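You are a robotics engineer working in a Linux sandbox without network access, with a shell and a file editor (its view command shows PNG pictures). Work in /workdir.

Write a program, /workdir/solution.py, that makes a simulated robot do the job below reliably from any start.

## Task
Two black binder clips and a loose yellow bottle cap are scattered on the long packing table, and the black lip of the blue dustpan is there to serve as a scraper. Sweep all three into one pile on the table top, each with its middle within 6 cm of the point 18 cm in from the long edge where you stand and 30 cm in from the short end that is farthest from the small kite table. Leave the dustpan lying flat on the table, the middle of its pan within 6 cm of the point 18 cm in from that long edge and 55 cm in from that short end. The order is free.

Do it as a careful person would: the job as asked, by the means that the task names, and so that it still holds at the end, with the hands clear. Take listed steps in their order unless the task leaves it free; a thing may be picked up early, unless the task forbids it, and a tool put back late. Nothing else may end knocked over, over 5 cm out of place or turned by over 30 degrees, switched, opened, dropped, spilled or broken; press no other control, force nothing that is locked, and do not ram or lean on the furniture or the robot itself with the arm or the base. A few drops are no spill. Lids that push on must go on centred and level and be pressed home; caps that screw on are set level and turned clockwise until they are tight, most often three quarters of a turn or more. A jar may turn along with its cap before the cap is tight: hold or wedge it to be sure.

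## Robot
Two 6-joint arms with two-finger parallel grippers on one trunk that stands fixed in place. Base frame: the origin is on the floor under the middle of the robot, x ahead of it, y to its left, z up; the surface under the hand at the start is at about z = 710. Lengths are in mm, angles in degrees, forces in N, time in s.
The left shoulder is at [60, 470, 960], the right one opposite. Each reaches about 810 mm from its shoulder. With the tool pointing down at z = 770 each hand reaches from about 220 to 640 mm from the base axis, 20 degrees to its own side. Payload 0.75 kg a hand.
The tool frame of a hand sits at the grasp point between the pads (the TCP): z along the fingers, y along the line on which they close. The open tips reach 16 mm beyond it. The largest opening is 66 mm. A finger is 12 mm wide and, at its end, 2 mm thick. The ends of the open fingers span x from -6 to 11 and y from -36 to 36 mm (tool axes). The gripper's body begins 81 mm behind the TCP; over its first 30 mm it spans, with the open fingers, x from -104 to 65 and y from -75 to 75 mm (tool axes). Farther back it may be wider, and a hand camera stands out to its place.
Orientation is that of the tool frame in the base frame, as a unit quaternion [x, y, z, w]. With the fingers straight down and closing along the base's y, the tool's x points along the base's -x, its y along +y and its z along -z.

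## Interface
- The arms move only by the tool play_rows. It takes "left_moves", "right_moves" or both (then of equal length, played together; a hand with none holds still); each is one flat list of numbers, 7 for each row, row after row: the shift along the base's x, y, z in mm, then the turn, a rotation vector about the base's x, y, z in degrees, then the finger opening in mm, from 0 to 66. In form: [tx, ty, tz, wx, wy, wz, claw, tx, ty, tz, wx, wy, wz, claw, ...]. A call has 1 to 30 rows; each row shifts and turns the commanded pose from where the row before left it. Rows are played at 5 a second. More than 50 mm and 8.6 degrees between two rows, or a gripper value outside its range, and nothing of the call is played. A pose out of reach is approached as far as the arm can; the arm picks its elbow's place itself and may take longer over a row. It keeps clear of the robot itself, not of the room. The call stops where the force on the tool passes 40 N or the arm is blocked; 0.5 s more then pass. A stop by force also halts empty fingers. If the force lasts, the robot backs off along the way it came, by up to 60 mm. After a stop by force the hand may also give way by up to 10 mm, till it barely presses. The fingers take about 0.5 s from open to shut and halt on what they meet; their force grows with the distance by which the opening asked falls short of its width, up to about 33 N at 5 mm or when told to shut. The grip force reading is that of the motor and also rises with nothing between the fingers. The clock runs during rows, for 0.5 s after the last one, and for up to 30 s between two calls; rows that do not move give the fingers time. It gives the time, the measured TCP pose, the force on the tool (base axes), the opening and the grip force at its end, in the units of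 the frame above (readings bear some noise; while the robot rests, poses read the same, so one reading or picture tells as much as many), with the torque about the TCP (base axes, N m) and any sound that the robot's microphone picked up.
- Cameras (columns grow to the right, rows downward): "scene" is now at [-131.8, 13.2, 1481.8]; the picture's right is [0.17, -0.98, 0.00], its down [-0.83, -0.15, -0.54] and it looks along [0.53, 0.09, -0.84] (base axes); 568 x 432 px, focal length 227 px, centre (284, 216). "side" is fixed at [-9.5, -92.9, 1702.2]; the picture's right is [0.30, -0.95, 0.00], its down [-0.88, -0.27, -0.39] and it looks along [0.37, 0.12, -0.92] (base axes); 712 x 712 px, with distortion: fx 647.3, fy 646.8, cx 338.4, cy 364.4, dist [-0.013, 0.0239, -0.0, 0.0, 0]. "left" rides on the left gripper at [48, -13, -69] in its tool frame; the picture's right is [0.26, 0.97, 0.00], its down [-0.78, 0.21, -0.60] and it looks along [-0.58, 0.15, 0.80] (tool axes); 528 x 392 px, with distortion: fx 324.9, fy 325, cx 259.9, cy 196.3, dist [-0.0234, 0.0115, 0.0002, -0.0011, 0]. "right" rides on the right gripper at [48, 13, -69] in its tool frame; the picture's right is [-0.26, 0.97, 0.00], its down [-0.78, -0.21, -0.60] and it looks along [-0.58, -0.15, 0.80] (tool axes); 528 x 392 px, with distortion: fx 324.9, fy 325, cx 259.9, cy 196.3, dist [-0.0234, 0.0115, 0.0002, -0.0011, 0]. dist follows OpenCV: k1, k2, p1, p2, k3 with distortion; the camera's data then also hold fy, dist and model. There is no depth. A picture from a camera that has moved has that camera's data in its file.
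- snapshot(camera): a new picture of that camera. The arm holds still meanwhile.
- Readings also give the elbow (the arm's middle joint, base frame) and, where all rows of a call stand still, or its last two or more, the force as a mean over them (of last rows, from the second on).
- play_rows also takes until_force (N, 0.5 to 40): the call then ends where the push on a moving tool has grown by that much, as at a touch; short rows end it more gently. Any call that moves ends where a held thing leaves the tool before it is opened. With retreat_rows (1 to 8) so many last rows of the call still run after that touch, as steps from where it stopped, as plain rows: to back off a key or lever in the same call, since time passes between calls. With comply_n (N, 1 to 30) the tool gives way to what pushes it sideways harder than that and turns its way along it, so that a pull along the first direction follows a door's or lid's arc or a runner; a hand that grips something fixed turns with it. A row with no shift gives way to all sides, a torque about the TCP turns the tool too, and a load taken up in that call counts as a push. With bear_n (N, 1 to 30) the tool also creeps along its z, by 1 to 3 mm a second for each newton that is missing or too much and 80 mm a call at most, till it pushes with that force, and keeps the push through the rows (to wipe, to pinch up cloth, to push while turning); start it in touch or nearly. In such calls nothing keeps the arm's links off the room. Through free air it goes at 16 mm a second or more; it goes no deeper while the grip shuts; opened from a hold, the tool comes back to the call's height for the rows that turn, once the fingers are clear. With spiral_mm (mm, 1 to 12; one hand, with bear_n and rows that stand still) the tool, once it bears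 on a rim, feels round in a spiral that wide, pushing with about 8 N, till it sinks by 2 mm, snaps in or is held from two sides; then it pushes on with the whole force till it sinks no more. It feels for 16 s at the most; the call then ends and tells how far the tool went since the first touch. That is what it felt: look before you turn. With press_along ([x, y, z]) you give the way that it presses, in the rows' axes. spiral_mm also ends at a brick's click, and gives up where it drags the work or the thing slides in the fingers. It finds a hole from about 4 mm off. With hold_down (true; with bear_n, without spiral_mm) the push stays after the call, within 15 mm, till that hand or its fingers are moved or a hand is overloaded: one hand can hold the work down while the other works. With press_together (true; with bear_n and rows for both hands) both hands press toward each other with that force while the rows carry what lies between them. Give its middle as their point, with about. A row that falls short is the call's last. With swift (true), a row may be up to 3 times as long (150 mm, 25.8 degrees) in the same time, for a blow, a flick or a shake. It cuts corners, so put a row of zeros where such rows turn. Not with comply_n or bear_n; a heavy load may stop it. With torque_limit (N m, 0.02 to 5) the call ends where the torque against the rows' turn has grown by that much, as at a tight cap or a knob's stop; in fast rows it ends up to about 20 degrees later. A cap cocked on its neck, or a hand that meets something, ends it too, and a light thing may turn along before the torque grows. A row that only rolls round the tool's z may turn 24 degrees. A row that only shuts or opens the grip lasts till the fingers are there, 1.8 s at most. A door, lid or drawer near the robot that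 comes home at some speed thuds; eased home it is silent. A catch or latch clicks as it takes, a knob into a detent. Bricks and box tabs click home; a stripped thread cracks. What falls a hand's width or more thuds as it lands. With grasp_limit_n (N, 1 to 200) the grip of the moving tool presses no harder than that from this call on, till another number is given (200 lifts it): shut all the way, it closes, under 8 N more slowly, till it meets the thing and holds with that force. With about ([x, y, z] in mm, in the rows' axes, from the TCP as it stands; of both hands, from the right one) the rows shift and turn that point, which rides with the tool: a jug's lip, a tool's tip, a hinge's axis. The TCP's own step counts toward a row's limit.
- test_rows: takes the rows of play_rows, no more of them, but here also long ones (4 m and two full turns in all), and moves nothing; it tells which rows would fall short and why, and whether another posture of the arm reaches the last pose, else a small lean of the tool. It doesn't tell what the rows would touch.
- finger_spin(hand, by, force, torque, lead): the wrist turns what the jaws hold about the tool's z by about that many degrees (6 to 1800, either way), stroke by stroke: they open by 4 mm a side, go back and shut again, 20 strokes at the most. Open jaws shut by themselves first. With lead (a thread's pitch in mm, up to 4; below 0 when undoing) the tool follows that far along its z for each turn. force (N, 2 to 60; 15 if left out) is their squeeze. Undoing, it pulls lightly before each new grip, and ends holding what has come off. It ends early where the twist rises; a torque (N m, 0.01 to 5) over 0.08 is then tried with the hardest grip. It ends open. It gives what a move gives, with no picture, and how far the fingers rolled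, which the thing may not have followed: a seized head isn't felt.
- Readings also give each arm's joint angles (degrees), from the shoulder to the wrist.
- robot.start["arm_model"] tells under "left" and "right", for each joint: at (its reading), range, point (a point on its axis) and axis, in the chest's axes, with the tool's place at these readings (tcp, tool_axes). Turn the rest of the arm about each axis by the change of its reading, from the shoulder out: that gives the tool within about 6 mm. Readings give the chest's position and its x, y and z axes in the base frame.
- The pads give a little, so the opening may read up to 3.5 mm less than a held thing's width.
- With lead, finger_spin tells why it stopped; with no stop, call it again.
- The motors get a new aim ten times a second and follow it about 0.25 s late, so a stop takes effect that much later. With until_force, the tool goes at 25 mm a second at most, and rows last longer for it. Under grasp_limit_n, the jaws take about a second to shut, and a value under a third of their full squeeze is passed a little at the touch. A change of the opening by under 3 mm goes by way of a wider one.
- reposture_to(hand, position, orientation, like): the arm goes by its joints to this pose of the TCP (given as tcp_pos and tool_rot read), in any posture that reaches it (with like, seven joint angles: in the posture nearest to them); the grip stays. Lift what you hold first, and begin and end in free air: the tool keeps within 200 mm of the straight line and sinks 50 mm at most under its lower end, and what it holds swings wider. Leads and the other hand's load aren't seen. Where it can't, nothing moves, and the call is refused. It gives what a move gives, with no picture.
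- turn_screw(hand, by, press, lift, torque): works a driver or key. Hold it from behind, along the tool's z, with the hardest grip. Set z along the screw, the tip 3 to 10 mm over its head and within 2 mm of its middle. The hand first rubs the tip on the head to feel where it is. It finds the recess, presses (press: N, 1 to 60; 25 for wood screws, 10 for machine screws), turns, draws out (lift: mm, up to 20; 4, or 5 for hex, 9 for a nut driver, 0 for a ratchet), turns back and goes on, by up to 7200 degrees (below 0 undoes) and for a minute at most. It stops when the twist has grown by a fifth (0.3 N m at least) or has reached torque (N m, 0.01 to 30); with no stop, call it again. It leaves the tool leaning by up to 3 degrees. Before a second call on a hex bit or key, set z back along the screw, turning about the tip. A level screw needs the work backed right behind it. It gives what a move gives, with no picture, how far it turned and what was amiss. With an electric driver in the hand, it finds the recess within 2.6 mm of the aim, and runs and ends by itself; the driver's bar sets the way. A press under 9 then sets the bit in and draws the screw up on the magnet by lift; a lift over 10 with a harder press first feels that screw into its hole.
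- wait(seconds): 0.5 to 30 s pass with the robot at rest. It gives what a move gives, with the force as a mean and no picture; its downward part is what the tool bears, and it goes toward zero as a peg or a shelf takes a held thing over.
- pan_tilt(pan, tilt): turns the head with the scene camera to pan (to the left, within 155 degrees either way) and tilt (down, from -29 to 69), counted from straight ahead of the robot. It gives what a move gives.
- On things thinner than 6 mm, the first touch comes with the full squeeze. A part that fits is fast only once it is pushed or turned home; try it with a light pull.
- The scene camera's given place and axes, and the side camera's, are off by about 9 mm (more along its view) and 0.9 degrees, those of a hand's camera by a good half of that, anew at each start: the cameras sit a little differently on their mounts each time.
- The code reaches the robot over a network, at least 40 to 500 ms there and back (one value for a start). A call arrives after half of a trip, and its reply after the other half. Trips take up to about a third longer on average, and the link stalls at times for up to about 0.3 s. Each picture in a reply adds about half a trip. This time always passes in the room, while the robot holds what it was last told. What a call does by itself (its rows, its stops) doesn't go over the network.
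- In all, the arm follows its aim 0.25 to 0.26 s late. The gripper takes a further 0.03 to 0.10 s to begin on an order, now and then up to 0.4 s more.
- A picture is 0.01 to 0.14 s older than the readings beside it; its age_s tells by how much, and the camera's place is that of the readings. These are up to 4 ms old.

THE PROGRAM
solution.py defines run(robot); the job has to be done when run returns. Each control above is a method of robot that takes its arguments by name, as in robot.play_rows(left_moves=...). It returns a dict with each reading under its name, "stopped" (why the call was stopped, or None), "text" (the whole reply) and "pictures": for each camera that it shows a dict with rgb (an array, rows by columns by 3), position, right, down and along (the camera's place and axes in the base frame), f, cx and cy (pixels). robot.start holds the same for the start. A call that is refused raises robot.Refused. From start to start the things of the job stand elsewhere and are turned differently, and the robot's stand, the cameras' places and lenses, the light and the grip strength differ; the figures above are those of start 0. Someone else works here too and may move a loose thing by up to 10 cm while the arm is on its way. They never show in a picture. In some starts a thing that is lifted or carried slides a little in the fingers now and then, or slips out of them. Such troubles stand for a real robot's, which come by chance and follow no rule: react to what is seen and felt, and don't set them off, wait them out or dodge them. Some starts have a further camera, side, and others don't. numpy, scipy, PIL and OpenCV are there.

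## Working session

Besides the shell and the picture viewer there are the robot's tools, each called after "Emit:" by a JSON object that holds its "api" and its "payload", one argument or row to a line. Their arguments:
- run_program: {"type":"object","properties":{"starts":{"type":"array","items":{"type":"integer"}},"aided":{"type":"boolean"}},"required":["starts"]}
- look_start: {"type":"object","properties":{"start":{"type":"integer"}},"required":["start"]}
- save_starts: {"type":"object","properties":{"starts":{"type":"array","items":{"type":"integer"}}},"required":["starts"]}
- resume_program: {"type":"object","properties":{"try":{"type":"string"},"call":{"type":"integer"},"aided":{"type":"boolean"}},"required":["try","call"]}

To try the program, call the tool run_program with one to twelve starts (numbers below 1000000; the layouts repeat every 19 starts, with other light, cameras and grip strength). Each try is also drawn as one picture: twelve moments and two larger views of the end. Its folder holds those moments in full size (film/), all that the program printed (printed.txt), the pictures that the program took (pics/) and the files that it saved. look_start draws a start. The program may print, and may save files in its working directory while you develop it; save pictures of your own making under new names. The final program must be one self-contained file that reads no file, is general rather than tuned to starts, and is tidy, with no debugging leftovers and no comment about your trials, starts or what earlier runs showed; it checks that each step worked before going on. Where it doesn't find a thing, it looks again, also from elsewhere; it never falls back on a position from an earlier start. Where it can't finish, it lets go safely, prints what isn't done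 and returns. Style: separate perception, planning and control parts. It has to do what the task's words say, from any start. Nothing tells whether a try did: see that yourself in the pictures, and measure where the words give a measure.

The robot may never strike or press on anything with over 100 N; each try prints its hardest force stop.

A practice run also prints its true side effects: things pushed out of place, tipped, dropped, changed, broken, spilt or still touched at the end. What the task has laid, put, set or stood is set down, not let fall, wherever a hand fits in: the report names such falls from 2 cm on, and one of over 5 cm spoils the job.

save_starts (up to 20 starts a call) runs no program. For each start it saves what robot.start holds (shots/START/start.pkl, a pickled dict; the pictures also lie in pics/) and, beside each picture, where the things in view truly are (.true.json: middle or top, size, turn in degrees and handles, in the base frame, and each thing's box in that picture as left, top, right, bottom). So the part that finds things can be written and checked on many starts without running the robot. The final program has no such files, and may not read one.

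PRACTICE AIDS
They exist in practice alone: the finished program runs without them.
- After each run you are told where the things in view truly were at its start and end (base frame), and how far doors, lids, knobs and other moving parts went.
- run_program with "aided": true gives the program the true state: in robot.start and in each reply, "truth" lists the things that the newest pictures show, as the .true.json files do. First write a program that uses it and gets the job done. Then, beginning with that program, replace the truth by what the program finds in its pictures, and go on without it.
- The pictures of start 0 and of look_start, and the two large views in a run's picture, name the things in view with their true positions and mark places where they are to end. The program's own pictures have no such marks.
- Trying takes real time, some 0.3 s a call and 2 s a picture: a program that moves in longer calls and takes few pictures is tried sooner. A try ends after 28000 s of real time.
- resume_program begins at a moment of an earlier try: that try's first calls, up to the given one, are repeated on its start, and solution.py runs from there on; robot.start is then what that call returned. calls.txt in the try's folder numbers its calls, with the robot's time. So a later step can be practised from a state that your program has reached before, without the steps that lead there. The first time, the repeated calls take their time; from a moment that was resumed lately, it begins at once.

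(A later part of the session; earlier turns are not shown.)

```bash
cd /workdir && cat src/30_control.py src/40_job.py
```

```text
# =============================================================================
# Control
# =============================================================================

ROW_LIMIT = (49.0, 8.4)     # mm and degrees for each row
FREE_PACE = (42.0, 7.5)
CARRY_PACE = (28.0, 6.0)
FINE_PACE = (13.0, 3.5)
ROWS_PER_CALL = 30
HEAD_ANGLES, HEAD_TILT = (0, 12, -12), 66
FULL_REACH, EASY_REACH, REACH_STEP = 586.0, 562.0, 8.0      # from the shoulder to the wrist

# Degrees by which the shoulder and the elbow stay behind their commands; the
# last two grow with the hand's distance from the shoulder, in mm.
FRICTION_LAG = np.array([0.65, 0.5])
FRICTION_LAG_PER_MM = np.array([0.0012, 0.0])
SAG_PER_MM = np.array([0.0031, 0.0])


class Setback(Exception):
    """A step did not work, and the job has to take it up anew."""


class GiveUp(Exception):
    """The job cannot go on."""


class Rig:
    """The robot, with its latest readings and its calibrated scene camera."""

    def __init__(self, robot):
        self.robot = robot
        self.readings = robot.start
        self.head_angle = self.head_camera = None
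        self.reach = dict.fromkeys(HANDS, FULL_REACH)
        self.arms = {hand: Arm(self, hand) for hand in HANDS}

    def play(self, hand, rows):
        for first in range(0, len(rows), ROWS_PER_CALL):
            moves = np.ravel(rows[first:first + ROWS_PER_CALL]).tolist()
            try:
                self.readings = self.robot.play_rows(**{f"{hand}_moves": moves})
            except self.robot.Refused as refusal:
                raise Setback(f"a move of the {hand} arm was refused: {refusal}") from refusal
            if self.readings["stopped"]:
                raise Setback(f"the {hand} arm stopped: {self.readings['stopped']}")

    def view(self, camera):
        tools = [arm.tool for arm in self.arms.values() if arm.hand != camera]
        return View(self.robot.snapshot(camera=camera)["pictures"][camera], tools)

    def scene(self):
        view = self.view("scene")
        if self.head_camera is None:
            self.head_camera = calibrate_head(view)
        return view.seen_from(self.head_camera)

    def scenes(self):
        """Views from the head: as it stands, and then turned elsewhere."""
        for angle in sorted(HEAD_ANGLES, key=lambda angle: angle != self.head_angle):
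            if angle != self.head_angle:
                self.readings = self.robot.pan_tilt(pan=angle, tilt=HEAD_TILT)
                self.head_angle, self.head_camera = angle, None
            yield self.scene()


class Arm:
    """Moves one hand to true poses.

    The commands lead the soft joints by their usual lag, and each move starts
    from the measured pose, which takes up the rest. The readings' own error,
    once a camera has shown it, is kept in axes that turn with the arm.
    """

    def __init__(self, rig, hand):
        self.rig, self.hand = rig, hand
        self.opening = OPEN
        self.shift_error, self.turn_error = np.zeros(3), np.zeros(3)
        self.drive = np.zeros(2)    # the way that shoulder and elbow last ran, from -1 to 1
        self.finger_mask = View(rig.readings["pictures"][hand]).black
        self.parked = False

    def reading(self):
        readings = self.rig.readings
        return Pose(np.array(readings[f"{self.hand}_tcp_pos"], float),
                    Rotation.from_quat(readings[f"{self.hand}_tool_rot"]).as_matrix())

    def axes_at(self, tool):
        return turn("z", bearing(tool.pos - SHOULDER[self.hand]))

    def with_error(self, tool, sign):
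        axes = sign * self.axes_at(tool)
        return tool.nudged(axes @ self.shift_error, axes @ self.turn_error, tool.pos)

    @property
    def tool(self):
        return self.with_error(self.reading(), 1)

    def is_truly_at(self, tool):
        reading, axes = self.reading(), self.axes_at(tool)
        self.shift_error = (tool.pos - reading.pos) @ axes
        self.turn_error = to_rotvec(tool.rot @ reading.rot.T) @ axes

    def holds_handle(self):
        return self.opening == 0 and 14 < self.rig.readings[f"{self.hand}_opening"] < 32

    def command_for(self, tool):
        arm = posture(self.hand, tool)
        reach = length((tool.pos - SHOULDER[self.hand])[:2])
        lag = SAG_PER_MM * reach + self.drive * (FRICTION_LAG + FRICTION_LAG_PER_MM * reach)
        at_shoulder, at_elbow = np.outer(lag, at_height(heading(arm.swing - 90), 0.0))
        return tool.nudged(0, at_elbow, arm.elbow).nudged(0, at_shoulder, SHOULDER[self.hand])

    def rows_for(self, last, tool):
        before = self.command_for(last)
        old, new = posture(self.hand, last), posture(self.hand, tool)
        run = np.array([new.rise - old.rise, new.stretch - old.stretch])
        self.drive = np.clip(self.drive + run / 0.2, -1, 1)
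        after = self.command_for(tool)
        step = np.array([after.pos - before.pos, to_rotvec(after.rot @ before.rot.T)])
        count = int(np.max(length(step) / ROW_LIMIT)) + 1
        return [np.append(step / count, self.opening)] * count

    def move(self, waypoints, pace):
        rows, last = [], self.reading()
        for waypoint in waypoints:
            for tool in between(self.hand, last, self.with_error(waypoint, -1), *pace):
                rows += self.rows_for(last, tool)
                last = tool
        self.parked = False
        try:
            self.rig.play(self.hand, rows)
        except Setback:
            self.drive = np.array([-1.0, 0.0])      # a stop leaves the command with no lead
            self.ease_reach(waypoints)
            raise
        if self.opening == 0 and not self.holds_handle():
            raise Setback("the dustpan left the fingers")

    def ease_reach(self, waypoints):
        """In a nearly straight arm, friction alone can read as enough force to stop it."""
        stretch = max(length(posture(self.hand, t).wrist - SHOULDER[self.hand]) for t in waypoints)
        if stretch > EASY_REACH and "force" in (self.rig.readings.get("stopped") or ""):
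            self.rig.reach[self.hand] = max(self.rig.reach[self.hand] - REACH_STEP, EASY_REACH)

    def settle(self, tool, within=4.0, tries=2):
        for _ in range(tries):
            now = self.tool
            off = length(tool.pos - now.pos), 3 * length(to_rotvec(tool.rot @ now.rot.T))
            if max(off) > within:
                self.move([tool], FINE_PACE)

    def grip(self, opening):
        self.opening = opening
        self.rig.play(self.hand, [[0.0] * 6 + [opening]] * 3)

    def park(self):
        if not self.parked:
            self.move([raised(self.tool, lack(self.tool.pos[2], TABLE_Z + 140)), PARKED[self.hand]],
                      FREE_PACE)
            self.parked = True

    def view(self):
        """A picture from the open hand. What is black in all of them is its fingers."""
        view = self.rig.view(self.hand)
        self.finger_mask = self.finger_mask & view.black
        return view


# =============================================================================
# The job
# =============================================================================

MAX_STEPS = 80
MAX_STROKES_IN_HOLD = 5


def merged(known, seen):
    """Sightings from one more view added to those from the views before."""
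    known = list(known)
    earlier = list(known)
    for thing in seen:
        twins = [t for t in earlier if t.kind == thing.kind and length(t.xy - thing.xy) < 30]
        if twins:
            earlier = [t for t in earlier if t is not twins[0]]
        elif sum(t.kind == thing.kind for t in known) < LITTER.count(thing.kind):
            known.append(thing)
    return known


def recalling(earlier, thing):
    """A sighting with what earlier ones showed of its wires, if it has not moved since."""
    wires = thing.wires.intersection(*(t.wires for t in earlier if length(t.xy - thing.xy) < 6))
    return replace(thing, wires=wires or thing.wires)


class Job:
    def __init__(self, robot):
        self.rig = Rig(robot)
        self.world = None
        self.clear_view = None      # the last look at the table with both hands away
        self.pan = None             # where the pan lay in it
        self.pan_was_set_down = True
        self.holder = None          # the arm that has the pan
        self.hinge = HANGING
        self.next_hand = "right"
        self.handed_over = False
        self.just_surprised = False
        self.just_put_back = False
        self.missed_with_pan_up = False
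        self.strokes = []
        self.strokes_in_hold = 0
        self.expected = []          # where the things should be after the last stroke

    # ------------------------------------------------------------ looking ---

    def hand_views(self, lookouts):
        """Views from the free hands: from where they are parked, then from elsewhere."""
        free = [arm for arm in self.rig.arms.values() if arm is not self.holder]
        for arm in free:
            arm.park()
            yield arm.view()
        for place, arm in itertools.product(lookouts, free):
            pose = lookout(arm.hand, *place)
            if self.holder is None or hands_gap(pose, self.holder.tool) > 20:
                arm.move([pose], FREE_PACE)
                view = arm.view()
                arm.park()
                yield view

    def survey(self):
        """Find the table's corner. The plate hides its long edge from the head."""
        for scene in self.rig.scenes():
            if table := find_short_end(scene):
                break
        else:
            raise GiveUp("the table's end was not found")
        litter = find_litter(scene, table)
        for view in self.hand_views([LOW_LOOKOUT] + LOOKOUTS):
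            found = register(view, table, litter, edge_known=False)
            if found:
                bare = np.zeros(MAP_XY.shape[:2], int)
                self.world = World(found[1], bare, litter, self.rig.reach)
                return
        raise GiveUp("the table's long edge was not found")

    def search(self, scene, known=()):
        """Look for the litter, from as many places as it takes."""
        table = self.world.table
        litter = merged(find_litter(scene, table), known)
        views = self.hand_views(LOOKOUTS)
        while len(litter) < len(LITTER) and (view := next(views, None)):
            found = register(view, table, litter, edge_known=True)
            if found:
                litter = merged(litter, find_litter(found[0], table))
        return litter

    def look_with_free_hands(self):
        self.park_both()
        if self.world is None:
            self.survey()
        for scene in self.rig.scenes():
            self.clear_view, self.pan = scene, find_pan(scene)
            if self.pan is not None:
                break
        world = self.world
        world.litter = [recalling(world.litter, thing) for thing in self.search(self.clear_view)]
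        self.expected = [thing.xy for thing in world.litter]
        if self.pan is not None:
            world.clutter = find_clutter(self.clear_view, world.table, world.litter, self.pan)

    def look_past_pan(self):
        """Find the litter while the pan is held, moving it out of the way as needed."""
        arm, places, litter = self.holder, self.expected, []
        scene = self.rig.scene()
        self.check_hold(scene)
        eye = scene.camera.pos
        for _ in range(2):
            if way := plan_stand_aside(self.world, arm.hand, arm.tool, self.hinge, eye, places):
                arm.move(way, CARRY_PACE)
                scene = self.rig.scene()
                self.check_hold(scene)
            litter = self.search(scene, litter)
            if len(litter) == len(LITTER):
                break
            places = [thing.xy for thing in self.world.litter] + [self.held_pan().pos[:2]]
        world = self.world
        world.litter = litter
        world.clutter = find_clutter(scene, world.table, litter, self.held_pan(), world.clutter)
        self.missed_with_pan_up = not world.all_found()
        self.expected = [thing.xy for thing in litter]

    def held_pan(self):
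        return pan_held_by(self.holder.tool, self.hinge)

    def check_hold(self, scene):
        """See how the pan hangs now, since it may have slid in the fingers."""
        error = held_pan_error(scene, self.held_pan())
        if error is not None:
            shift, rotvec, swing = error
            tool = self.holder.tool
            self.holder.is_truly_at(tool.nudged(shift, rotvec, tool.pos))
            self.hinge += swing

    def hold_is_sound(self):
        return -8 < self.hinge < WIDEST_HINGE + 3

    def confirm_before_landing(self):
        """With the pan in the air, check the hold and that no thing has left its place."""
        scene = self.rig.scene()
        self.check_hold(scene)
        moved = any(all(length(seen.xy - thing.xy) > 26 for thing in self.world.litter)
                    for seen in find_litter(scene, self.world.table))
        self.just_surprised = moved and not self.just_surprised
        if self.just_surprised:
            raise Setback("a thing is not where it was seen")

    def confirm_pan_stayed(self):
        before, now = (pan_mismatch(view, self.pan) for view in (self.clear_view, self.rig.scene()))
        if now > before + 0.01:
            raise Setback("the dustpan is not where it was seen")

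    # ------------------------------------------------------------- acting ---

    def line_up(self, arm, grasp):
        """Bring the hand over the handle, and see from the pan where it truly is."""
        arm.move([raised(over(grasp, ABOVE_GRIP), 50), over(grasp, ABOVE_GRIP)], FREE_PACE)
        for distance in (ABOVE_GRIP, ABOVE_GRIP + 40):
            arm.settle(over(grasp, distance), within=12.0)
            self.confirm_pan_stayed()
            view = calibrate_hand(arm.view(), arm.reading(), arm.finger_mask)
            if tool := tool_over_pan(view, arm.reading(), self.pan):
                arm.is_truly_at(tool)
                return
        raise Setback("the dustpan is not under the hand")

    def take_hold(self, arm, grasp):
        self.line_up(arm, grasp)
        arm.move([over(grasp, 45), over(grasp, 25)], FINE_PACE)
        self.confirm_pan_stayed()
        arm.move([grasp], FINE_PACE)
        arm.settle(grasp, within=3.0)
        self.confirm_pan_stayed()
        self.holder = arm
        arm.grip(0.0)
        if not arm.holds_handle():
            raise Setback("the fingers missed the handle")

    def pull_out(self, arm, grasp, end):
        self.take_hold(arm, grasp)
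        try:
            arm.move([end], FINE_PACE)
        finally:
            self.let_go()

    def pick_up(self, arm, rest):
        self.hinge, self.strokes_in_hold = HANGING, 0
        self.take_hold(arm, tool_holding(self.pan, rest.lean))
        stages = [tool for tool, _ in rest.stages(HANGING)]
        arm.move(stages[1:3], FINE_PACE)
        self.pan_was_set_down = False
        arm.move(stages[3:], FINE_PACE)
        self.check_hold(self.rig.scene())
        self.just_put_back = self.hinge > SHALLOW_HINGE and not self.just_put_back
        if self.just_put_back:
            self.lower(rest)
            self.let_go()
            raise Setback("the handle slid toward the fingertips")

    def carry(self, tool):
        arm = self.holder
        way = plan_carry(self.world, arm.hand, arm.tool, tool, self.hinge)
        if way is None:
            raise Setback("there is no clear way for the dustpan")
        arm.move(way, CARRY_PACE)

    def sweep(self, stroke):
        self.strokes_in_hold += 1
        self.carry(stroke.stages(self.hinge)[0][0])
        self.confirm_before_landing()
        if not self.hold_is_sound():
            raise Setback("the dustpan has slid in the fingers")
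        self.strokes.append(stroke)
        self.expected = [thing.xy for thing in self.world.after(stroke).litter]
        stages = [tool for tool, _ in stroke.stages(self.hinge)]
        self.hinge -= 2 * PRESS
        for part in (stages[1:2], stages[2:4], stages[4:5], stages[5:6], stages[6:7], stages[7:]):
            self.holder.move(part, FINE_PACE)

    def lay_down(self, rest):
        self.carry(rest.stages(self.hinge)[-1][0])
        self.confirm_before_landing()
        self.next_hand, self.handed_over = OTHER[self.holder.hand], True
        self.lower(rest)
        self.let_go()

    def lower(self, rest):
        stages = [tool for tool, _ in rest.stages(self.hinge)][::-1]
        for part in (stages[1:3], stages[3:5], [raised(stages[5], -3)]):
            self.holder.move(part, FINE_PACE)
        self.pan_was_set_down = True

    def let_go(self):
        arm = self.holder
        arm.grip(OPEN)
        self.holder = None
        arm.is_truly_at(arm.reading())
        rise = lack(arm.tool.pos[2], TABLE_Z + GRIP[2] + ABOVE_GRIP)
        arm.move([over(arm.tool, rise)], CARRY_PACE)

    def lift_clear(self):
        """Get the lip off the table again after a move that was cut short."""
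        pan, tool = self.held_pan(), self.holder.tool
        if pan.pos[2] < TABLE_Z + CLEARANCE / 2:
            outward = lack(pan.points(PAN_POINTS)[:, 0].min(), PLATE_FRONT + 2 * PLATE_GAP)
            shift = [outward, 0.0, TABLE_Z + 2 * CLEARANCE - pan.pos[2]]
            self.holder.move([Pose(tool.pos + shift, tool.rot)], FINE_PACE)

    def park_both(self):
        for arm in self.rig.arms.values():
            arm.park()

    # ----------------------------------------------------------- deciding ---

    def best_stroke(self, hand, hinge=HANGING):
        """A hand's next stroke. Once the pan has changed hands, it does so less readily."""
        loyalty = 60 if self.handed_over else 30
        return StrokePlanner(hand, hinge, loyalty, self.strokes).next_stroke(self.world)

    def sweeper(self, first):
        """The hand that has a stroke to make with a fresh grip, or None."""
        return next((hand for hand in (first, OTHER[first]) if self.best_stroke(hand)), None)

    def best_rest(self, taker):
        """Where to lay the pan for a taker (None: for good), or else for any hand."""
        hand = self.holder.hand
        rests = (plan_lay_down(self.world, hand, self.hinge, who)
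                 for who in (taker, OTHER[hand], hand))
        return next(filter(None, rests), None)

    def step_with_pan(self):
        """Make one stroke, or lay the pan down: at its goal, or to be taken again."""
        self.lift_clear()
        self.look_past_pan()
        world, hand, hinge = self.world, self.holder.hand, self.hinge
        grip_is_good = self.strokes_in_hold < MAX_STROKES_IN_HOLD and self.hold_is_sound()
        if grip_is_good and (stroke := self.best_stroke(hand, hinge)):
            self.sweep(stroke)
        elif rest := self.best_rest(self.sweeper(OTHER[hand])):
            self.lay_down(rest)
        elif stroke := StrokePlanner(hand, hinge, np.inf, self.strokes).next_stroke(world):
            self.sweep(stroke)
        else:
            raise GiveUp("no stroke is left and there is no room for the dustpan")

    def step_without_pan(self):
        """Look at everything and pick the pan up. Returns False if it is no longer needed."""
        self.look_with_free_hands()
        if self.pan is None:
            raise GiveUp("the dustpan is not seen lying on the table")
        sweeper = self.sweeper(self.next_hand) if self.world.strays() else None
        laid = self.pan_was_set_down and self.world.pan_in_place(self.pan)
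        may_cover_a_thing = not self.world.all_found() and not self.missed_with_pan_up
        if sweeper is None and laid and not may_cover_a_thing:
            return False
        first = sweeper or self.next_hand
        for hand in (first, OTHER[first]):
            if rest := plan_pick_up(self.world, hand, self.pan):
                self.pick_up(self.rig.arms[hand], rest)
                return True
        for hand in (first, OTHER[first]):
            if pull := plan_pull_out(self.world, hand, self.pan):
                self.pull_out(self.rig.arms[hand], *pull)
                return True
        raise GiveUp("the dustpan's handle is out of reach")

    def work(self):
        for _ in range(MAX_STEPS):
            try:
                if self.holder is not None and not self.holder.holds_handle():
                    self.let_go()
                if self.holder is not None:
                    self.step_with_pan()
                elif not self.step_without_pan():
                    return
            except Setback as setback:
                print(f"Trying again: {setback}")
        raise GiveUp("too many attempts were needed")

    def leave_safely(self):
        """Put the pan down if it is still held, and take the hands away."""
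        if self.holder is not None and self.holder.holds_handle():
            self.lift_clear()
            arm, pan, rest = self.holder, self.held_pan(), self.best_rest(None)
            above = rest and rest.stages(self.hinge)[-1][0]
            way = above and plan_carry(self.world, arm.hand, arm.tool, above, self.hinge)
            arm.move(way or [], CARRY_PACE)
            self.lower(rest if way else Rest(pan.pos[:2], pan.yaw, 8.0, 0.0))
        if self.holder is not None:
            self.let_go()
        self.park_both()
        if self.world is not None:
            self.look_with_free_hands()

    def not_done(self):
        """What the last look showed to be left, in words."""
        if self.world is None:
            return ["nothing has been swept, and the dustpan has not been moved"]
        left = [f"a {thing.kind} is not in the pile" for thing in self.world.strays()]
        if not self.world.all_found():
            left.append("not all three things were found")
        if self.holder is not None or self.pan is None or not self.world.pan_in_place(self.pan):
            left.append("the dustpan does not lie at its place")
        return left


def run(robot):
    job = Job(robot)
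    try:
        job.work()
    except GiveUp as reason:
        print(f"Stopping, as {reason}.")
        for _ in range(3):
            try:
                job.leave_safely()
                break
            except Setback as setback:
                print(f"While stopping, {setback}.")
    if left := job.not_done():
        print(f"Not done: {'; '.join(left)}.")
    else:
        print("The clips and the cap are in the pile, and the dustpan lies at its place.")
```

```bash
cd /workdir && sed -n 1,330p src/20_planning.py
```

```text
# =============================================================================
# Planning
# =============================================================================

# The hinge angle is the pan's pitch plus the tool's lean away from the lip.
HANGING = 40.0          # usual hinge angle at which the handle rests against the hand
WIDEST_HINGE = 54.0     # the same once the handle has crept in the fingers
SHALLOW_HINGE = 51.0    # in a fresh grip, a wider one means that only the fingertips hold it
PRESS = 3.5             # the hinge is closed this much on landing and again along a stroke
BANK = 5.5              # tilted sideways by this much, the lip scrapes with one end only
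CLEARANCE = 32.0        # at this height the lip passes over the things
RUN_UP = 18.0           # the lip lands this far clear of a thing
BACK_OFF = 22.0         # the lip leaves the things by this much before it is lifted
ABOVE_GRIP = 80.0       # the open hand's height over the handle
PLATE_GAP = 10.0

# A thing's place is the middle of its body; a clip's wires reach out to one side of that.
THING_HEIGHT = 12.0
THING_REACH = {"cap": 17.0, "clip": 40.0}
# How far from its middle and how high up the pan meets it, and the share of the
# lip's sideways motion that it follows.
CONTACT = {"cap": (21.0, 12.0), "clip": (13.0, 6.0)}
FOLLOWING = {"cap": 0.3, "clip": 0.7}
# How far short of the pile's point it is left (as the first there, and beside
# others), and how far off its middle and its body may end.
STOP_SHORT = {"cap": (18.0, 24.0), "clip": (14.0, 20.0)}
IN_PILE, BODY_IN_PILE = {"cap": 46.0, "clip": 48.0}, 53.0
LEEWAY = 3.0            # a second look at a thing that has not moved may differ by this much
PAN_IN_PLACE, PAN_FLAT = 42.0, 2.5

# Plans are rated in points; one is worth about a millimetre of the way to the pile.
EXTRA_STROKE, DEAD_END, GOOD_ENOUGH, WORST_SCORE = 50.0, 60.0, 70.0, -200.0

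HAND_POINTS = np.array([*itertools.product((-104, -45, 10, 68), (-75, 0, 75), (-81, -125)),  # body
                        *itertools.product((35, 68), (-30, 30), (-58,)),                # camera
                        *itertools.product((0,), (-55, 55), (-50,))])                   # fingers
PAN_POINTS = np.array(
    [(-x, side * PAN_HALF_WIDTH, top * min(PAN_HEIGHT, 0.28 * x))
     for x in (0, 16, 32, 48, 64, 80, 100, 130, 170, PAN_DEPTH)
     for side in (-1, 1) for top in (0, 1)]
    + [(-x, 0, z) for x in (260, 290, 315, PAN_LENGTH) for z in (35, 62)])
TRAY_POINTS = np.array(list(itertools.product(
    np.linspace(-PAN_DEPTH, 0, 6), np.linspace(-PAN_HALF_WIDTH, PAN_HALF_WIDTH, 7), [0])))


@dataclass
class World:
    """What is known of the table, the things on it, and how far each arm can stretch."""
    table: Table
    clutter: np.ndarray
    litter: list
    reach: dict

    @property
    def pile(self):
        return self.table.place(*PILE_PLACE)

    @property
    def pan_goal(self):
        return self.table.place(*PAN_PLACE)

    def limit(self, thing):
        """How far from the pile's point a thing may lie, turned as it is."""
        outward = length(thing.middles() - self.pile).max() - length(thing.xy - self.pile)
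        return min(IN_PILE[thing.kind] - outward, BODY_IN_PILE)

    def in_pile(self, thing, leeway=0.0):
        return length(thing.xy - self.pile) <= self.limit(thing) + leeway

    def strays(self):
        return [thing for thing in self.litter if not self.in_pile(thing, LEEWAY)]

    def stop_short(self, thing):
        """Things that it touches are driven on with it, and should end no farther off than it."""
        others = [other for other in self.litter if other is not thing]
        crowded = any(self.in_pile(other, 15.0) for other in others)
        forward, reach = heading(bearing(self.pile - thing.xy)), THING_REACH[thing.kind] + 12
        span = max(((other.xy - thing.xy) @ forward for other in others
                    if length(other.xy - thing.xy) < reach + THING_REACH[other.kind]), default=0.0)
        return max(STOP_SHORT[thing.kind][crowded], min(span / 2 + 3, self.limit(thing) - 10))

    def after(self, stroke):
        return replace(self, litter=[replace(t, xy=stroke.meeting(t)[0]) for t in self.litter])

    def all_found(self):
        return len(self.litter) == len(LITTER)

    def pan_in_place(self, pan):
        flat = pan.rot[2, 2] > np.cos(np.radians(PAN_FLAT))
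        return flat and length(pan.point(PAN_MIDDLE)[:2] - self.pan_goal) < PAN_IN_PLACE

    def clutter_at(self, xy):
        cells = np.round((xy - MAP_ORIGIN) / MAP_CELL).astype(int)
        cells = np.clip(cells, 0, np.array(self.clutter.shape) - 1)
        return self.clutter[cells[..., 0], cells[..., 1]]


def combinations(*choices):
    """One flat array for each list of choices, together running through them all."""
    return [a.ravel().astype(float) for a in np.meshgrid(*choices, indexing="ij")]


def lack(value, wanted):
    return np.maximum(wanted - value, 0.0)


# -------------------------------------------------------------------- arms ---

def tool_holding(pan, hinge):
    return Pose(pan.point(GRIP), pan.rot @ turn("y", -hinge) @ TOOL_DOWN)


def pan_held_by(tool, hinge):
    rot = tool.rot @ TOOL_DOWN @ turn("y", hinge)
    return Pose(tool.pos - rot @ GRIP, rot)


def over(grasp, distance):
    """A pose from which the open fingers go to a grasp astride the handle.

    They go in lengthwise, but straight down where they lean over the pan's rear wall.
    """
    back, fingers = grasp.rot[..., 0], grasp.rot[..., 2]
    away = fingers * fingers[..., 2:] + back * np.maximum(back[..., 2:], 0.0)
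    return Pose(grasp.pos + distance * away / length(away)[..., None], grasp.rot)


def hover(pitch, hinge):
    """A lip height from which the pan may swing fully open and still clear the things.

    The more the handle has crept in the fingers, the farther it may yet swing.
    """
    swing = 2 + lack(hinge, WIDEST_HINGE) + 2 * lack(HANGING + 5, hinge)
    steepest = np.minimum(pitch + swing, 80.0)
    return CLEARANCE + ((turn("y", steepest) - turn("y", pitch)) @ GRIP)[..., 2]


def lookout(hand, x, y, z=1045.0, inward=16.0):
    """A tool pose whose camera looks down and inward along the table's near strip."""
    side = SIDE[hand]
    rot = turn("y", inward) @ turn("z", -105.0 * side) @ turn("y", 5.0) @ TOOL_DOWN
    return Pose(np.array([x, side * y, z]), rot)


PARKED = {hand: lookout(hand, 385.0, 410.0) for hand in HANDS}
LOOKOUTS = [(330.0, 230.0), (470.0, 260.0)]
LOW_LOOKOUT = (500.0, 380.0, 930.0, 22.0)       # it sees in under the plate


@dataclass
class Posture:
    """Where an arm's elbow and wrist are, and its joint angles from the shoulder out."""
    elbow: np.ndarray
    wrist: np.ndarray
    swing: np.ndarray
    rise: np.ndarray
    stretch: np.ndarray
    roll: np.ndarray
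    bend: np.ndarray
    twist: np.ndarray


def posture(hand, tool):
    wrist = tool.point([0, 0, -WRIST_TO_TCP])
    arm = wrist - SHOULDER[hand]
    span = np.clip(length(arm), 50.0, UPPER_ARM + FOREARM - 0.1)
    rise = np.arctan2(arm[..., 2], length(arm[..., :2])) + np.arccos(
        (UPPER_ARM ** 2 + span ** 2 - FOREARM ** 2) / (2 * UPPER_ARM * span))
    outward = heading(bearing(arm))
    elbow = SHOULDER[hand] + UPPER_ARM * at_height(outward * np.cos(rise)[..., None], np.sin(rise))
    forearm = (wrist - elbow) / length(wrist - elbow)[..., None]
    sideways = at_height(heading(bearing(arm) + 90), 0.0)
    fingers = tool.rot[..., 2]
    roll = np.arctan2((fingers * sideways).sum(-1), (fingers * np.cross(sideways, forearm)).sum(-1))
    local = (forearm[..., None, :] @ tool.rot)[..., 0, :]
    bend = np.arccos(np.clip(local[..., 2], -1, 1))
    twist = np.arctan2(-local[..., 1], -local[..., 0])
    stretch = np.arccos((forearm * (SHOULDER[hand] - elbow)).sum(-1) / UPPER_ARM)
    return Posture(elbow, wrist, bearing(arm), *np.degrees([rise, stretch, roll, bend, twist]))


def trunk_gap(points):
    """The least distance of points from the plate, its legs and the arms' bases."""
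    x, y, z = np.moveaxis(points, -1, 0)
    ahead, off_level = x - PLATE_FRONT, np.maximum(PLATE_BOTTOM - z, z - PLATE_TOP)
    plate = np.where((ahead > 0) & (off_level > 0), np.hypot(ahead, off_level),
                     np.maximum(ahead, off_level))
    posts = np.where((np.abs(y) > 330) | (z < PLATE_BOTTOM), x - 110.0, np.inf)
    return np.minimum(plate, posts).min(-1)


def hands_gap(tool, other_tool):
    return length(tool.point([0, 0, -100]) - other_tool.point([0, 0, -100])) - 260.0


def slack(world, hand, tool, pan=None):
    """Roughly how many mm tool poses stay from every limit; below 0 they are not allowed."""
    arm = posture(hand, tool)
    span = arm.wrist - SHOULDER[hand]
    limits = [world.reach[hand] - length(span), length(span[..., :2]) - 150,
              3 * (70 - np.abs(arm.roll)), 3 * (166 - np.abs(arm.twist)),
              3 * (arm.bend - 12), 3 * (121 - arm.bend),
              trunk_gap(tool.points(HAND_POINTS)) - PLATE_GAP,
              hands_gap(tool, PARKED[OTHER[hand]])]
    if pan is not None:
        limits.append(trunk_gap(pan.points(PAN_POINTS)) - PLATE_GAP)
    return np.min(limits, axis=0)


def wound_yaw(hand, tool):
    """The tool's yaw, counted within the wrist's range."""
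    arm = posture(hand, tool)
    near = arm.swing + arm.twist
    return near + wrap(tool.yaw - near)


def between(hand, start, end, step, turn_step):
    """Tool poses from just after start to end, turning the way that the wrist can."""
    yaws = wound_yaw(hand, start), wound_yaw(hand, end)
    tilt = turn("z", -yaws[0]) @ start.rot
    change = to_rotvec(turn("z", -yaws[1]) @ end.rot @ tilt.T)
    count = int(max(length(end.pos - start.pos) / step,
                    length(change + (yaws[1] - yaws[0]) * UP) / turn_step)) + 1
    share = np.arange(1, count + 1) / count
    tilts = from_rotvec(np.outer(share, change)) @ tilt
    return Pose(start.pos + np.outer(share, end.pos - start.pos),
                turn("z", np.interp(share, [0, 1], yaws)) @ tilts)


def plan_carry(world, hand, start, end, hinge):
    """Waypoints that take the hanging pan from one tool pose to another, or None."""
    def slack_at(tools):
        return np.min(slack(world, hand, tools, pan_held_by(tools, hinge)))

    def slack_along(way):
        return min(slack_at(between(hand, a, b, 30, 10)) for a, b in zip([start] + way, way))

    hubs = [np.array([x, SIDE[hand] * y]) for x in range(330, 481, 50) for y in range(40, 311, 90)]
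    hubs.sort(key=lambda hub: length(hub - start.pos[:2]) + length(hub - end.pos[:2]))
    ways = [[end]] + [[Pose(at_height(hub, p.pos[2]), p.rot) for p in (start, end)] + [end]
                      for hub in hubs]
    for wanted in (15.0, 0.0):
        for way in ways:
            if slack_along(way) >= min(wanted, slack_at(start), slack_at(end)) - 3:
                return way
    return None


def hiding(hand, tool, pan, eye, places):
    """How deep (mm) the arm and the pan reach into the lines of sight to places."""
    arm = posture(hand, tool)
    links = [arm.elbow + share * (end - arm.elbow) for end in (arm.wrist, SHOULDER[hand])
             for share in np.linspace(0, 1, 5)]
    balls = [(np.stack(links, axis=-2), 65.0), (tool.points(HAND_POINTS), 40.0),
             (pan.points(np.vstack([TRAY_POINTS, PAN_POINTS])), 50.0)]
    depth = np.zeros(tool.pos.shape[:-1])
    for xy in places:
        sight = at_height(xy, LITTER_Z) - eye
        sight /= length(sight)
        depth += np.max([lack(length(np.cross(centres - eye, sight)).min(-1), radius)
                         for centres, radius in balls], axis=0)
    return depth


def plan_stand_aside(world, hand, tool, hinge, eye, places):
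    """Waypoints to a near pose in which the hanging pan hides none of the places."""
    if hiding(hand, tool, pan_held_by(tool, hinge), eye, places) == 0:
        return []
    x, y, yaw, pitch = combinations(range(280, 561, 40), SIDE[hand] * np.arange(-80, 481, 40),
                                    tool.yaw + np.arange(-120, 121, 30), (30, 45))
    hanging = tool_holding(pan_pose(np.c_[x, y], yaw, pitch, hover(pitch, hinge)), hinge)
    tools = Pose(np.c_[x, y, hanging.pos[:, 2]], hanging.rot)
    pans = pan_held_by(tools, hinge)
    cost = (length(tools.pos - tool.pos)
            + 2.5 * np.abs(wound_yaw(hand, tools) - wound_yaw(hand, tool))
            + 25 * hiding(hand, tools, pans, eye, places)
            + 8 * lack(world.table.inset(pans.point([-150, 0, 0])[:, :2]), 90))
    cost[slack(world, hand, tools, pans) < 15] = np.inf
    ways = (plan_carry(world, hand, tool, tools[i], hinge) for i in np.argsort(cost)[:8])
    return next((way for way in ways if way), [])


# ----------------------------------------------------------------- strokes ---

SKEWS = (0, -11, 11, -21, 21)               # between the lip's front and its course
OFFSETS = (0, -35, 35, -60, 60, -80, 80)    # of the lip's middle from the thing
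PITCHES = (31, 39, 47, 55)


@dataclass
class Stroke(Batch):
    """One straight pass of the lip over the table."""
    start: np.ndarray
    course: np.ndarray  # the way that the lip moves
    front: np.ndarray   # the way that its leading side faces
    travel: np.ndarray
    drawn: np.ndarray   # 1 if the hand goes ahead of the lip, 0 if it pushes it
    pitch: np.ndarray
    bank: np.ndarray    # above 0, the left end of the leading side is up
    score: np.ndarray

    def lip_at(self, travel):
        return self.start + np.asarray(travel)[..., None] * heading(self.course)

    def landing_points(self, sideways):
        return self.start[..., None, :] + heading(self.front + 90)[..., None, :] * sideways[:, None]

    def gap_at(self, sideways):
        """The lip's height over the table at places along it."""
        slope = np.radians(self.bank)[..., None]
        return PAN_HALF_WIDTH * np.abs(slope) + sideways * slope

    @property
    def overhang(self):
        """The pan's underside meets a thing this much sooner than the lip's edge."""
        return THING_HEIGHT / np.tan(np.radians(self.pitch))

    def lead(self, thing):
        """How far ahead of the lip's edge a thing is driven along."""
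        radius, height = CONTACT[thing.kind]
        return radius + self.drawn * self.overhang * height / THING_HEIGHT

    def stages(self, hinge):
        """Pairs of tool and pan poses: 3 to land, 3 to sweep, 3 to back off and lift."""
        # Near the plate, the lip comes down from farther out and passes under it.
        nearest = self.landing_points(np.array([-1, 1]) * PAN_HALF_WIDTH)[..., 0].min(-1)
        above = self.start + np.multiply.outer(lack(nearest, PLATE_FRONT + 45), [1, 0])
        pressed, clear = hinge - 2 * PRESS, self.lip_at(self.travel - BACK_OFF)
        # A drawn lip would swing on into the things if lifted before the hinge is open.
        lifted = np.where(self.drawn > 0, max(hinge, HANGING), pressed)
```

```bash
cd /workdir && sed -n 330,640p src/20_planning.py; cat dev/judge.py
```

```text
        lifted = np.where(self.drawn > 0, max(hinge, HANGING), pressed)
        yaw, bank = self.front + 180 * self.drawn, self.bank * (1 - 2 * self.drawn)
        stages = []
        for lip, lift, angle, if_stuck in (
                (above, hover(self.pitch, hinge), hinge, hinge),
                ((above + self.start) / 2, CLEARANCE, hinge, hinge),
                (self.start, 0.0, hinge, hinge),
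                (self.start, 0.0, hinge - PRESS, hinge - PRESS),
                (self.lip_at(self.travel / 2), 0.0, hinge - 1.5 * PRESS, hinge - 1.5 * PRESS),
                (self.lip_at(self.travel), 0.0, pressed, pressed),
                (clear, 0.0, pressed, pressed),
                (clear, 0.0, lifted, pressed),
                (clear, hover(self.pitch, lifted), lifted, pressed)):
            tool = tool_holding(pan_pose(lip, yaw, self.pitch, lift, bank), angle)
            stages.append((tool, pan_held_by(tool, if_stuck)))
        return stages

    def relation(self, xy, travel=0.0):
        """How far a place lies ahead of the lip, and how far to the left of its middle."""
        away = xy - self.lip_at(travel)
        return (away * heading(self.front)).sum(-1), (away * heading(self.front + 90)).sum(-1)

    def meeting(self, thing):
        """Where a thing ends up, and whether the lip may instead lose it on the way."""
        ahead, _ = self.relation(thing.xy)
        forward, leftward = np.moveaxis(heading(self.course - self.front), -1, 0)
        free_run = (ahead - self.lead(thing)) / forward
        _, met_at = self.relation(thing.xy, free_run)
        shove = lack(free_run, self.travel) * ((ahead > 0) & (np.abs(met_at) < PAN_HALF_WIDTH + 28))
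        slip = (1 - FOLLOWING[thing.kind]) * shove * leftward
        way = shove[..., None] * heading(self.course) - slip[..., None] * heading(self.front + 90)
        contact = np.stack([met_at, met_at - slip], axis=-1)
        grazed = (np.abs(contact) > PAN_HALF_WIDTH - 30) | (self.gap_at(contact) > 7.5)
        return thing.xy + way, grazed.any(-1)


def work_left(world, thing, xy):
    """A cost for a thing lying at xy: one more stroke unless it is well inside the pile."""
    distance = length(xy - world.pile)
    outside = np.clip((distance - world.limit(thing) + 10) / 10, 0, 1)
    awkward = lack(xy[..., 0], PLATE_FRONT + 95) + lack(world.table.inset(xy), 90)
    hemmed_in = np.mean([world.clutter_at(xy + radius * heading(angle)) > 0
                         for radius in (30, 60) for angle in range(0, 360, 45)], axis=0)
    return 0.6 * distance + 90 * outside + 2 * awkward + 80 * hemmed_in


def candidate_strokes(target, aims, distance):
    """Strokes that move a thing by a distance in one of some directions."""
    aim, skew, offset, banked, pitch, drawn = combinations(
        aims, SKEWS, OFFSETS, (0, 1), PITCHES, (0, 1))
    front = aim + FOLLOWING[target.kind] * skew
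    forward = heading(skew)[:, 0]
    effort = 0.004 * offset ** 2 + 0.06 * (pitch - 44 + 5 * drawn) ** 2 + np.abs(skew) + 15 * banked
    strokes = Stroke(target.xy + heading(front + 90) * offset[:, None], front - skew, front,
                     distance * heading(front - aim)[:, 0] / forward,
                     drawn, pitch, BANK * banked * np.sign(offset), -effort)
    run_up = THING_REACH[target.kind] + RUN_UP + drawn * strokes.overhang
    strokes.start = strokes.lip_at(-run_up / forward)
    strokes.travel += (run_up - strokes.lead(target)) / forward
    return strokes[~strokes.meeting(target)[1] & ((banked == 0) | (offset != 0))]


def litter_score(world, strokes, thing):
    """What strokes gain or spoil for one thing; -inf where they must not be made."""
    ahead, sideways = strokes.relation(thing.xy)
    under_pan = (ahead > 0) == (strokes.drawn > 0)
    landing = np.hypot(lack(under_pan * strokes.overhang, np.abs(ahead)),
                       lack(PAN_HALF_WIDTH, np.abs(sideways)))
    farthest, grazed = strokes.meeting(thing)
    after = np.where(grazed[:, None], thing.xy, farthest)
    score = (work_left(world, thing, thing.xy) - work_left(world, thing, after)
             - 4 * lack(landing, THING_REACH[thing.kind] + 12)
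             - grazed * np.minimum(length(farthest - thing.xy), 40))
    allowed = ((landing > 25)
               & (world.table.inset(farthest) >= min(70, world.table.inset(thing.xy) - 5))
               & (farthest[:, 0] >= min(PLATE_FRONT + 75, thing.xy[0] - 5)))
    return np.where(allowed, score, -np.inf)


def clutter_score(world, strokes):
    """Penalties for how far strokes may shift the middles of other things.

    A lip that runs into a flat thing shoves it along; one that lands on it takes it
    less far, and a raised end that starts over it hardly at all. Pushed across its
    end, a long thing turns more than it shifts.
    """
    sideways = np.r_[-140, np.linspace(-125, 125, 17), 140]
    gap = strokes.gap_at(sideways)[:, None]
    on_lip = np.where(np.abs(sideways) < 130, 1.0, 0.35)
    running_into = on_lip * np.interp(gap, [5, 10], [1.0, 0.1])
    starting_over = on_lip * np.interp(gap, [4, 4.5, 8], [1.0, 0.3, 0.04])
    progress = np.linspace(0, 1, 12)
    way = (strokes.lip_at(strokes.travel) - strokes.start)[:, None] * progress[:, None]
    met = world.clutter_at(strokes.landing_points(sideways)[:, None] + way[:, :, None])
    score = np.zeros(len(met))
    for number in np.flatnonzero(np.bincount(met.ravel())[1:]) + 1:
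        chance = np.where(met[:, :1] == number, starting_over, running_into)
        touch = ((met == number) * chance).max(2)
        share = (touch * (1.05 - progress)).max(1) * np.where(touch[:, 0] == 1, 0.6, 1.0)
        points = MAP_XY[world.clutter == number]
        lengthwise = bearing(points.mean(0) - points[np.argmin(length(points - world.pile))])
        shift = share * strokes.travel * length(heading(strokes.course - lengthwise) * [1.0, 0.4])
        score -= 3 * shift
    return score


def edge_score(world, strokes):
    """Penalties for a pan that lands beyond the table's edge."""
    lip = strokes.landing_points(np.linspace(-PAN_HALF_WIDTH, PAN_HALF_WIDTH, 17))
    overboard = (world.table.inset(lip) < 8).mean(1)
    weight = strokes.start - 100 * heading(strokes.front + 180 * strokes.drawn)
    score = -25 * overboard - 0.3 * lack(world.table.inset(weight), 30)
    return np.where((overboard < 0.6) | (strokes.drawn > 0), score, -np.inf)


def rated(world, strokes, target, made):
    """The strokes that may be made, with their scores; repeating an earlier one rates lower."""
    for thing in world.litter:
        gain = litter_score(world, strokes, thing)
        strokes.score += gain if thing is target else np.minimum(gain, 0.2 * gain)
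    strokes.score += clutter_score(world, strokes) + edge_score(world, strokes)
    for earlier in made:
        strokes.score -= 25 * ((strokes.drawn == earlier.drawn)
                               & (np.abs(wrap(strokes.front - earlier.front)) < 25)
                               & (length(strokes.start - earlier.start) < 80))
    return strokes[strokes.score > WORST_SCORE]


def best_in_reach(world, strokes, hand, hinge):
    """The best of the rated strokes that a hand can make, or None."""
    best, order = None, np.argsort(-strokes.score)
    for first in range(0, len(order), 300):
        some = strokes[order[first:first + 300]]
        if best is not None and best.score >= some.score[0]:
            break
        room = np.min([slack(world, hand, *stage) for stage in some.stages(hinge)], axis=0)
        some.score = np.where(room >= 0, some.score - lack(room, 20), -np.inf)
        if some.score.max() > (-np.inf if best is None else best.score):
            best = some[np.argmax(some.score)]
    return best


@dataclass
class StrokePlanner:
    """Chooses strokes for one hand, leaving to the other what it does better by `loyalty`."""
    hand: str
    hinge: float
    loyalty: float
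    made: list

    def best_of(self, world, target, aims, distance):
        """The best (worth, hand, stroke) of each hand that can move a thing so."""
        strokes = rated(world, candidate_strokes(target, aims, distance), target, self.made)
        for hand in HANDS:
            own = hand == self.hand
            if stroke := best_in_reach(world, strokes, hand, self.hinge if own else HANGING):
                yield stroke.score - (0.0 if own else self.loyalty), hand, stroke

    def direct(self, world, index):
        thing = world.litter[index]
        way = world.pile - thing.xy
        aims = bearing(way) + np.array([0, -1, 1]) * np.degrees(np.arctan2(16, length(way)))
        return self.best_of(world, thing, aims, length(way) - world.stop_short(thing))

    def detours(self, world, index):
        """First strokes to places from which a second one does better."""
        thing = world.litter[index]
        way = world.pile - thing.xy
        for veer, distance in itertools.product(range(-80, 81, 20), (45, 90, 150)):
            if length(way - distance * heading(bearing(way) + veer)) > length(way) + 30:
                continue
            for worth, hand, stroke in self.best_of(world, thing, [bearing(way) + veer], distance):
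                rest = [option[0] for option in self.direct(world.after(stroke), index)]
                yield worth - EXTRA_STROKE + max(rest + [-DEAD_END]), hand, stroke

    def next_stroke(self, world):
        best_worth, best = WORST_SCORE, None
        for index, thing in enumerate(world.litter):
            if world.in_pile(thing):
                continue
            options = list(self.direct(world, index))
            good = work_left(world, thing, thing.xy) - GOOD_ENOUGH
            if all(worth < good for worth, *_ in options):
                options += self.detours(world, index)
            for worth, hand, stroke in sorted(options, key=lambda option: option[0])[-1:]:
                if hand == self.hand and worth > best_worth:
                    best_worth, best = worth, stroke
        return best


# ------------------------------------------------- picking up, laying down ---

@dataclass
class Rest(Batch):
    """Where the pan lies, and how a hand gets it up from there or down to there."""
    lip: np.ndarray
    yaw: np.ndarray
    lean: np.ndarray
    slide: np.ndarray   # away from the plate, before the pan's rear comes up

    def stages(self, hinge):
        """Pairs of tool and pan poses, from lying flat to hanging."""
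        out = self.lip + np.multiply.outer(self.slide, [1.0, 0.0])
        steep = np.clip(hinge - self.lean, 10.0, 40.0)
        stages = []
        for lip, pitch, lift, angle in (
                (self.lip, 0.0, 0.0, self.lean),
                (out, 1.5, 0.0, self.lean + 1.5),
                (out, 6.0, 0.0, self.lean + 6),
                (out, (6 + steep) / 2, 0.0, (self.lean + 6 + hinge) / 2),
                (out, steep, 0.0, hinge),
                (out, steep, hover(steep, hinge), hinge)):
            pan = pan_pose(lip, self.yaw, pitch, lift)
            stages.append((tool_holding(pan, angle), pan))
        return stages

    def slack(self, world, hand, hinge):
        (grasp, flat), *stages = self.stages(hinge)
        return np.min([slack(world, hand, grasp), slack(world, hand, over(grasp, ABOVE_GRIP)),
                       2 * trunk_gap(flat.points(PAN_POINTS)), 10 * (hinge + 3 - self.lean)]
                      + [slack(world, hand, *stage) for stage in stages], axis=0)

    def effort(self):
        return 0.03 * (self.lean - 8) ** 2 + 0.15 * self.slide

    def litter_gap(self, litter):
        """The least distance between the tray and the things, all along the slide."""
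        gap = np.full(np.shape(self.yaw), np.inf)
        for thing, share in itertools.product(litter, (0, 0.5, 1)):
            away = thing.xy - self.lip - np.multiply.outer(self.slide, [share, 0])
            along = np.abs((away * heading(self.yaw)).sum(-1) + PAN_DEPTH / 2)
            beside = np.abs((away * heading(self.yaw + 90)).sum(-1))
            distance = np.hypot(lack(PAN_DEPTH / 2, along), lack(PAN_HALF_WIDTH, beside))
            gap = np.minimum(gap, distance - THING_REACH[thing.kind])
        return gap


LEANS = (-16, -8, 0, 8, 16, 24)
SLIDES = (0, 35, 70, 120)


def plan_rests(world, hand, hinge, lips, yaws):
    """For each flat pose of the pan, a hand's best Rest and its cost (inf if there is none)."""
    index, lean, slide = combinations(range(len(yaws)), LEANS, SLIDES)
    rests = Rest(lips[index.astype(int)], yaws[index.astype(int)], lean, slide)
    room = rests.slack(world, hand, hinge)
    cost = rests.effort() + 1.5 * lack(room, 25) + 2 * lack(rests.litter_gap(world.litter), 15)
    cost = np.where(room >= 0, cost, np.inf).reshape(len(yaws), -1)
    return rests[np.arange(len(yaws)) * cost.shape[1] + cost.argmin(1)], cost.min(1)


def plan_pick_up(world, hand, pan):
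    rests, cost = plan_rests(world, hand, HANGING, pan.pos[None, :2], np.array([pan.yaw]))
    return rests[0] if np.isfinite(cost[0]) else None


def plan_pull_out(world, hand, pan):
    """For a pan that cannot be lifted where it lies: a grasp and where to slide it; or None."""
    dx, dy, spin = combinations(range(0, 161, 40), (-60, 0, 60), (-25, 0, 25))
    yaws = pan.yaw + spin
    lips = pan.point(GRIP)[:2] + np.c_[dx, dy] - GRIP[0] * heading(yaws)
    _, place_cost = plan_rests(world, hand, HANGING, lips, yaws)
    place_cost += np.hypot(dx, dy) + 3 * np.abs(spin)
    lean, roll, flip = combinations(range(-20, 21, 10), range(-40, 41, 10), (0, 180))
    holds = turn("x", roll) @ turn("y", -lean) @ turn("z", flip) @ TOOL_DOWN
    grasps, ends = (Pose(np.tile(pose.point(GRIP), (len(holds), 1)), pose.rot @ holds)
                    for pose in (pan, pan_pose(lips, yaws)[np.argmin(place_cost)]))
    stages = over(grasps, ABOVE_GRIP), grasps, ends
    room = np.min([slack(world, hand, tool) for tool in stages], axis=0)
    cost = np.where(room >= 0, np.hypot(lean, roll) + flip + 2 * lack(room, 15), np.inf)
    best = np.argmin(cost)
    return (grasps[best], ends[best]) if np.isfinite(cost[best] + place_cost.min()) else None


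def plan_lay_down(world, hand, hinge, taker=None):
    """Where to lay the pan: at its goal, or near it for a hand to take again; or None."""
    offsets = [range(-64, 161, 32), range(-160, 449, 32)] if taker else [range(-24, 25, 12)] * 2
    dx, dy, yaws = combinations(*offsets, range(-180, 180, 15))
    lips = world.pan_goal + np.c_[dx, dy] - PAN_MIDDLE[0] * heading(yaws)
    pans = pan_pose(lips, yaws)
    trays = pans.points(TRAY_POINTS)[..., :2]
    inset = world.table.inset(trays).min(1)
    gap = Rest(lips, yaws, 0 * yaws, 0 * yaws).litter_gap(world.litter)
    cost = (np.hypot(dx, dy) * (1.2 if taker is None else 0.1) + lack(inset, 25)
            + 600 * (world.clutter_at(trays) > 0).mean(1))
    for thing in world.litter:
        cost += 0.4 * lack(length(pans.point([-300, 0, 0])[:, :2] - thing.xy), 90)
    free = np.flatnonzero((inset > 0) & (gap > 8))
    if not len(free):
        return None
    rests, own_cost = plan_rests(world, hand, hinge, lips[free], yaws[free])
    cost = cost[free] + own_cost
    if taker is not None:
        cost += plan_rests(world, taker, HANGING, lips[free], yaws[free])[1]
    return rests[np.argmin(cost)] if np.isfinite(cost.min()) else None


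# lines: start tx ty  c1x c1y c2x c2y lx ly px py yaw
import sys,numpy as np
for l in sys.stdin:
    v=list(map(float,l.split()))
    if not v: continue
    pile=np.array([v[1]+50,v[2]+450]); goal=pile-[0,250]; T=np.reshape(v[3:9],(3,2)); a=np.radians(v[11]); u=np.array([np.cos(a),np.sin(a)])
    print(int(v[0]),np.round(np.linalg.norm(T-pile,axis=1)),'pan',[round(float(np.linalg.norm(np.array(v[9:11])+k*u-goal))) for k in (42,53,64)],'box centre',round(float(np.linalg.norm(np.array(v[9:11])-goal))))
```

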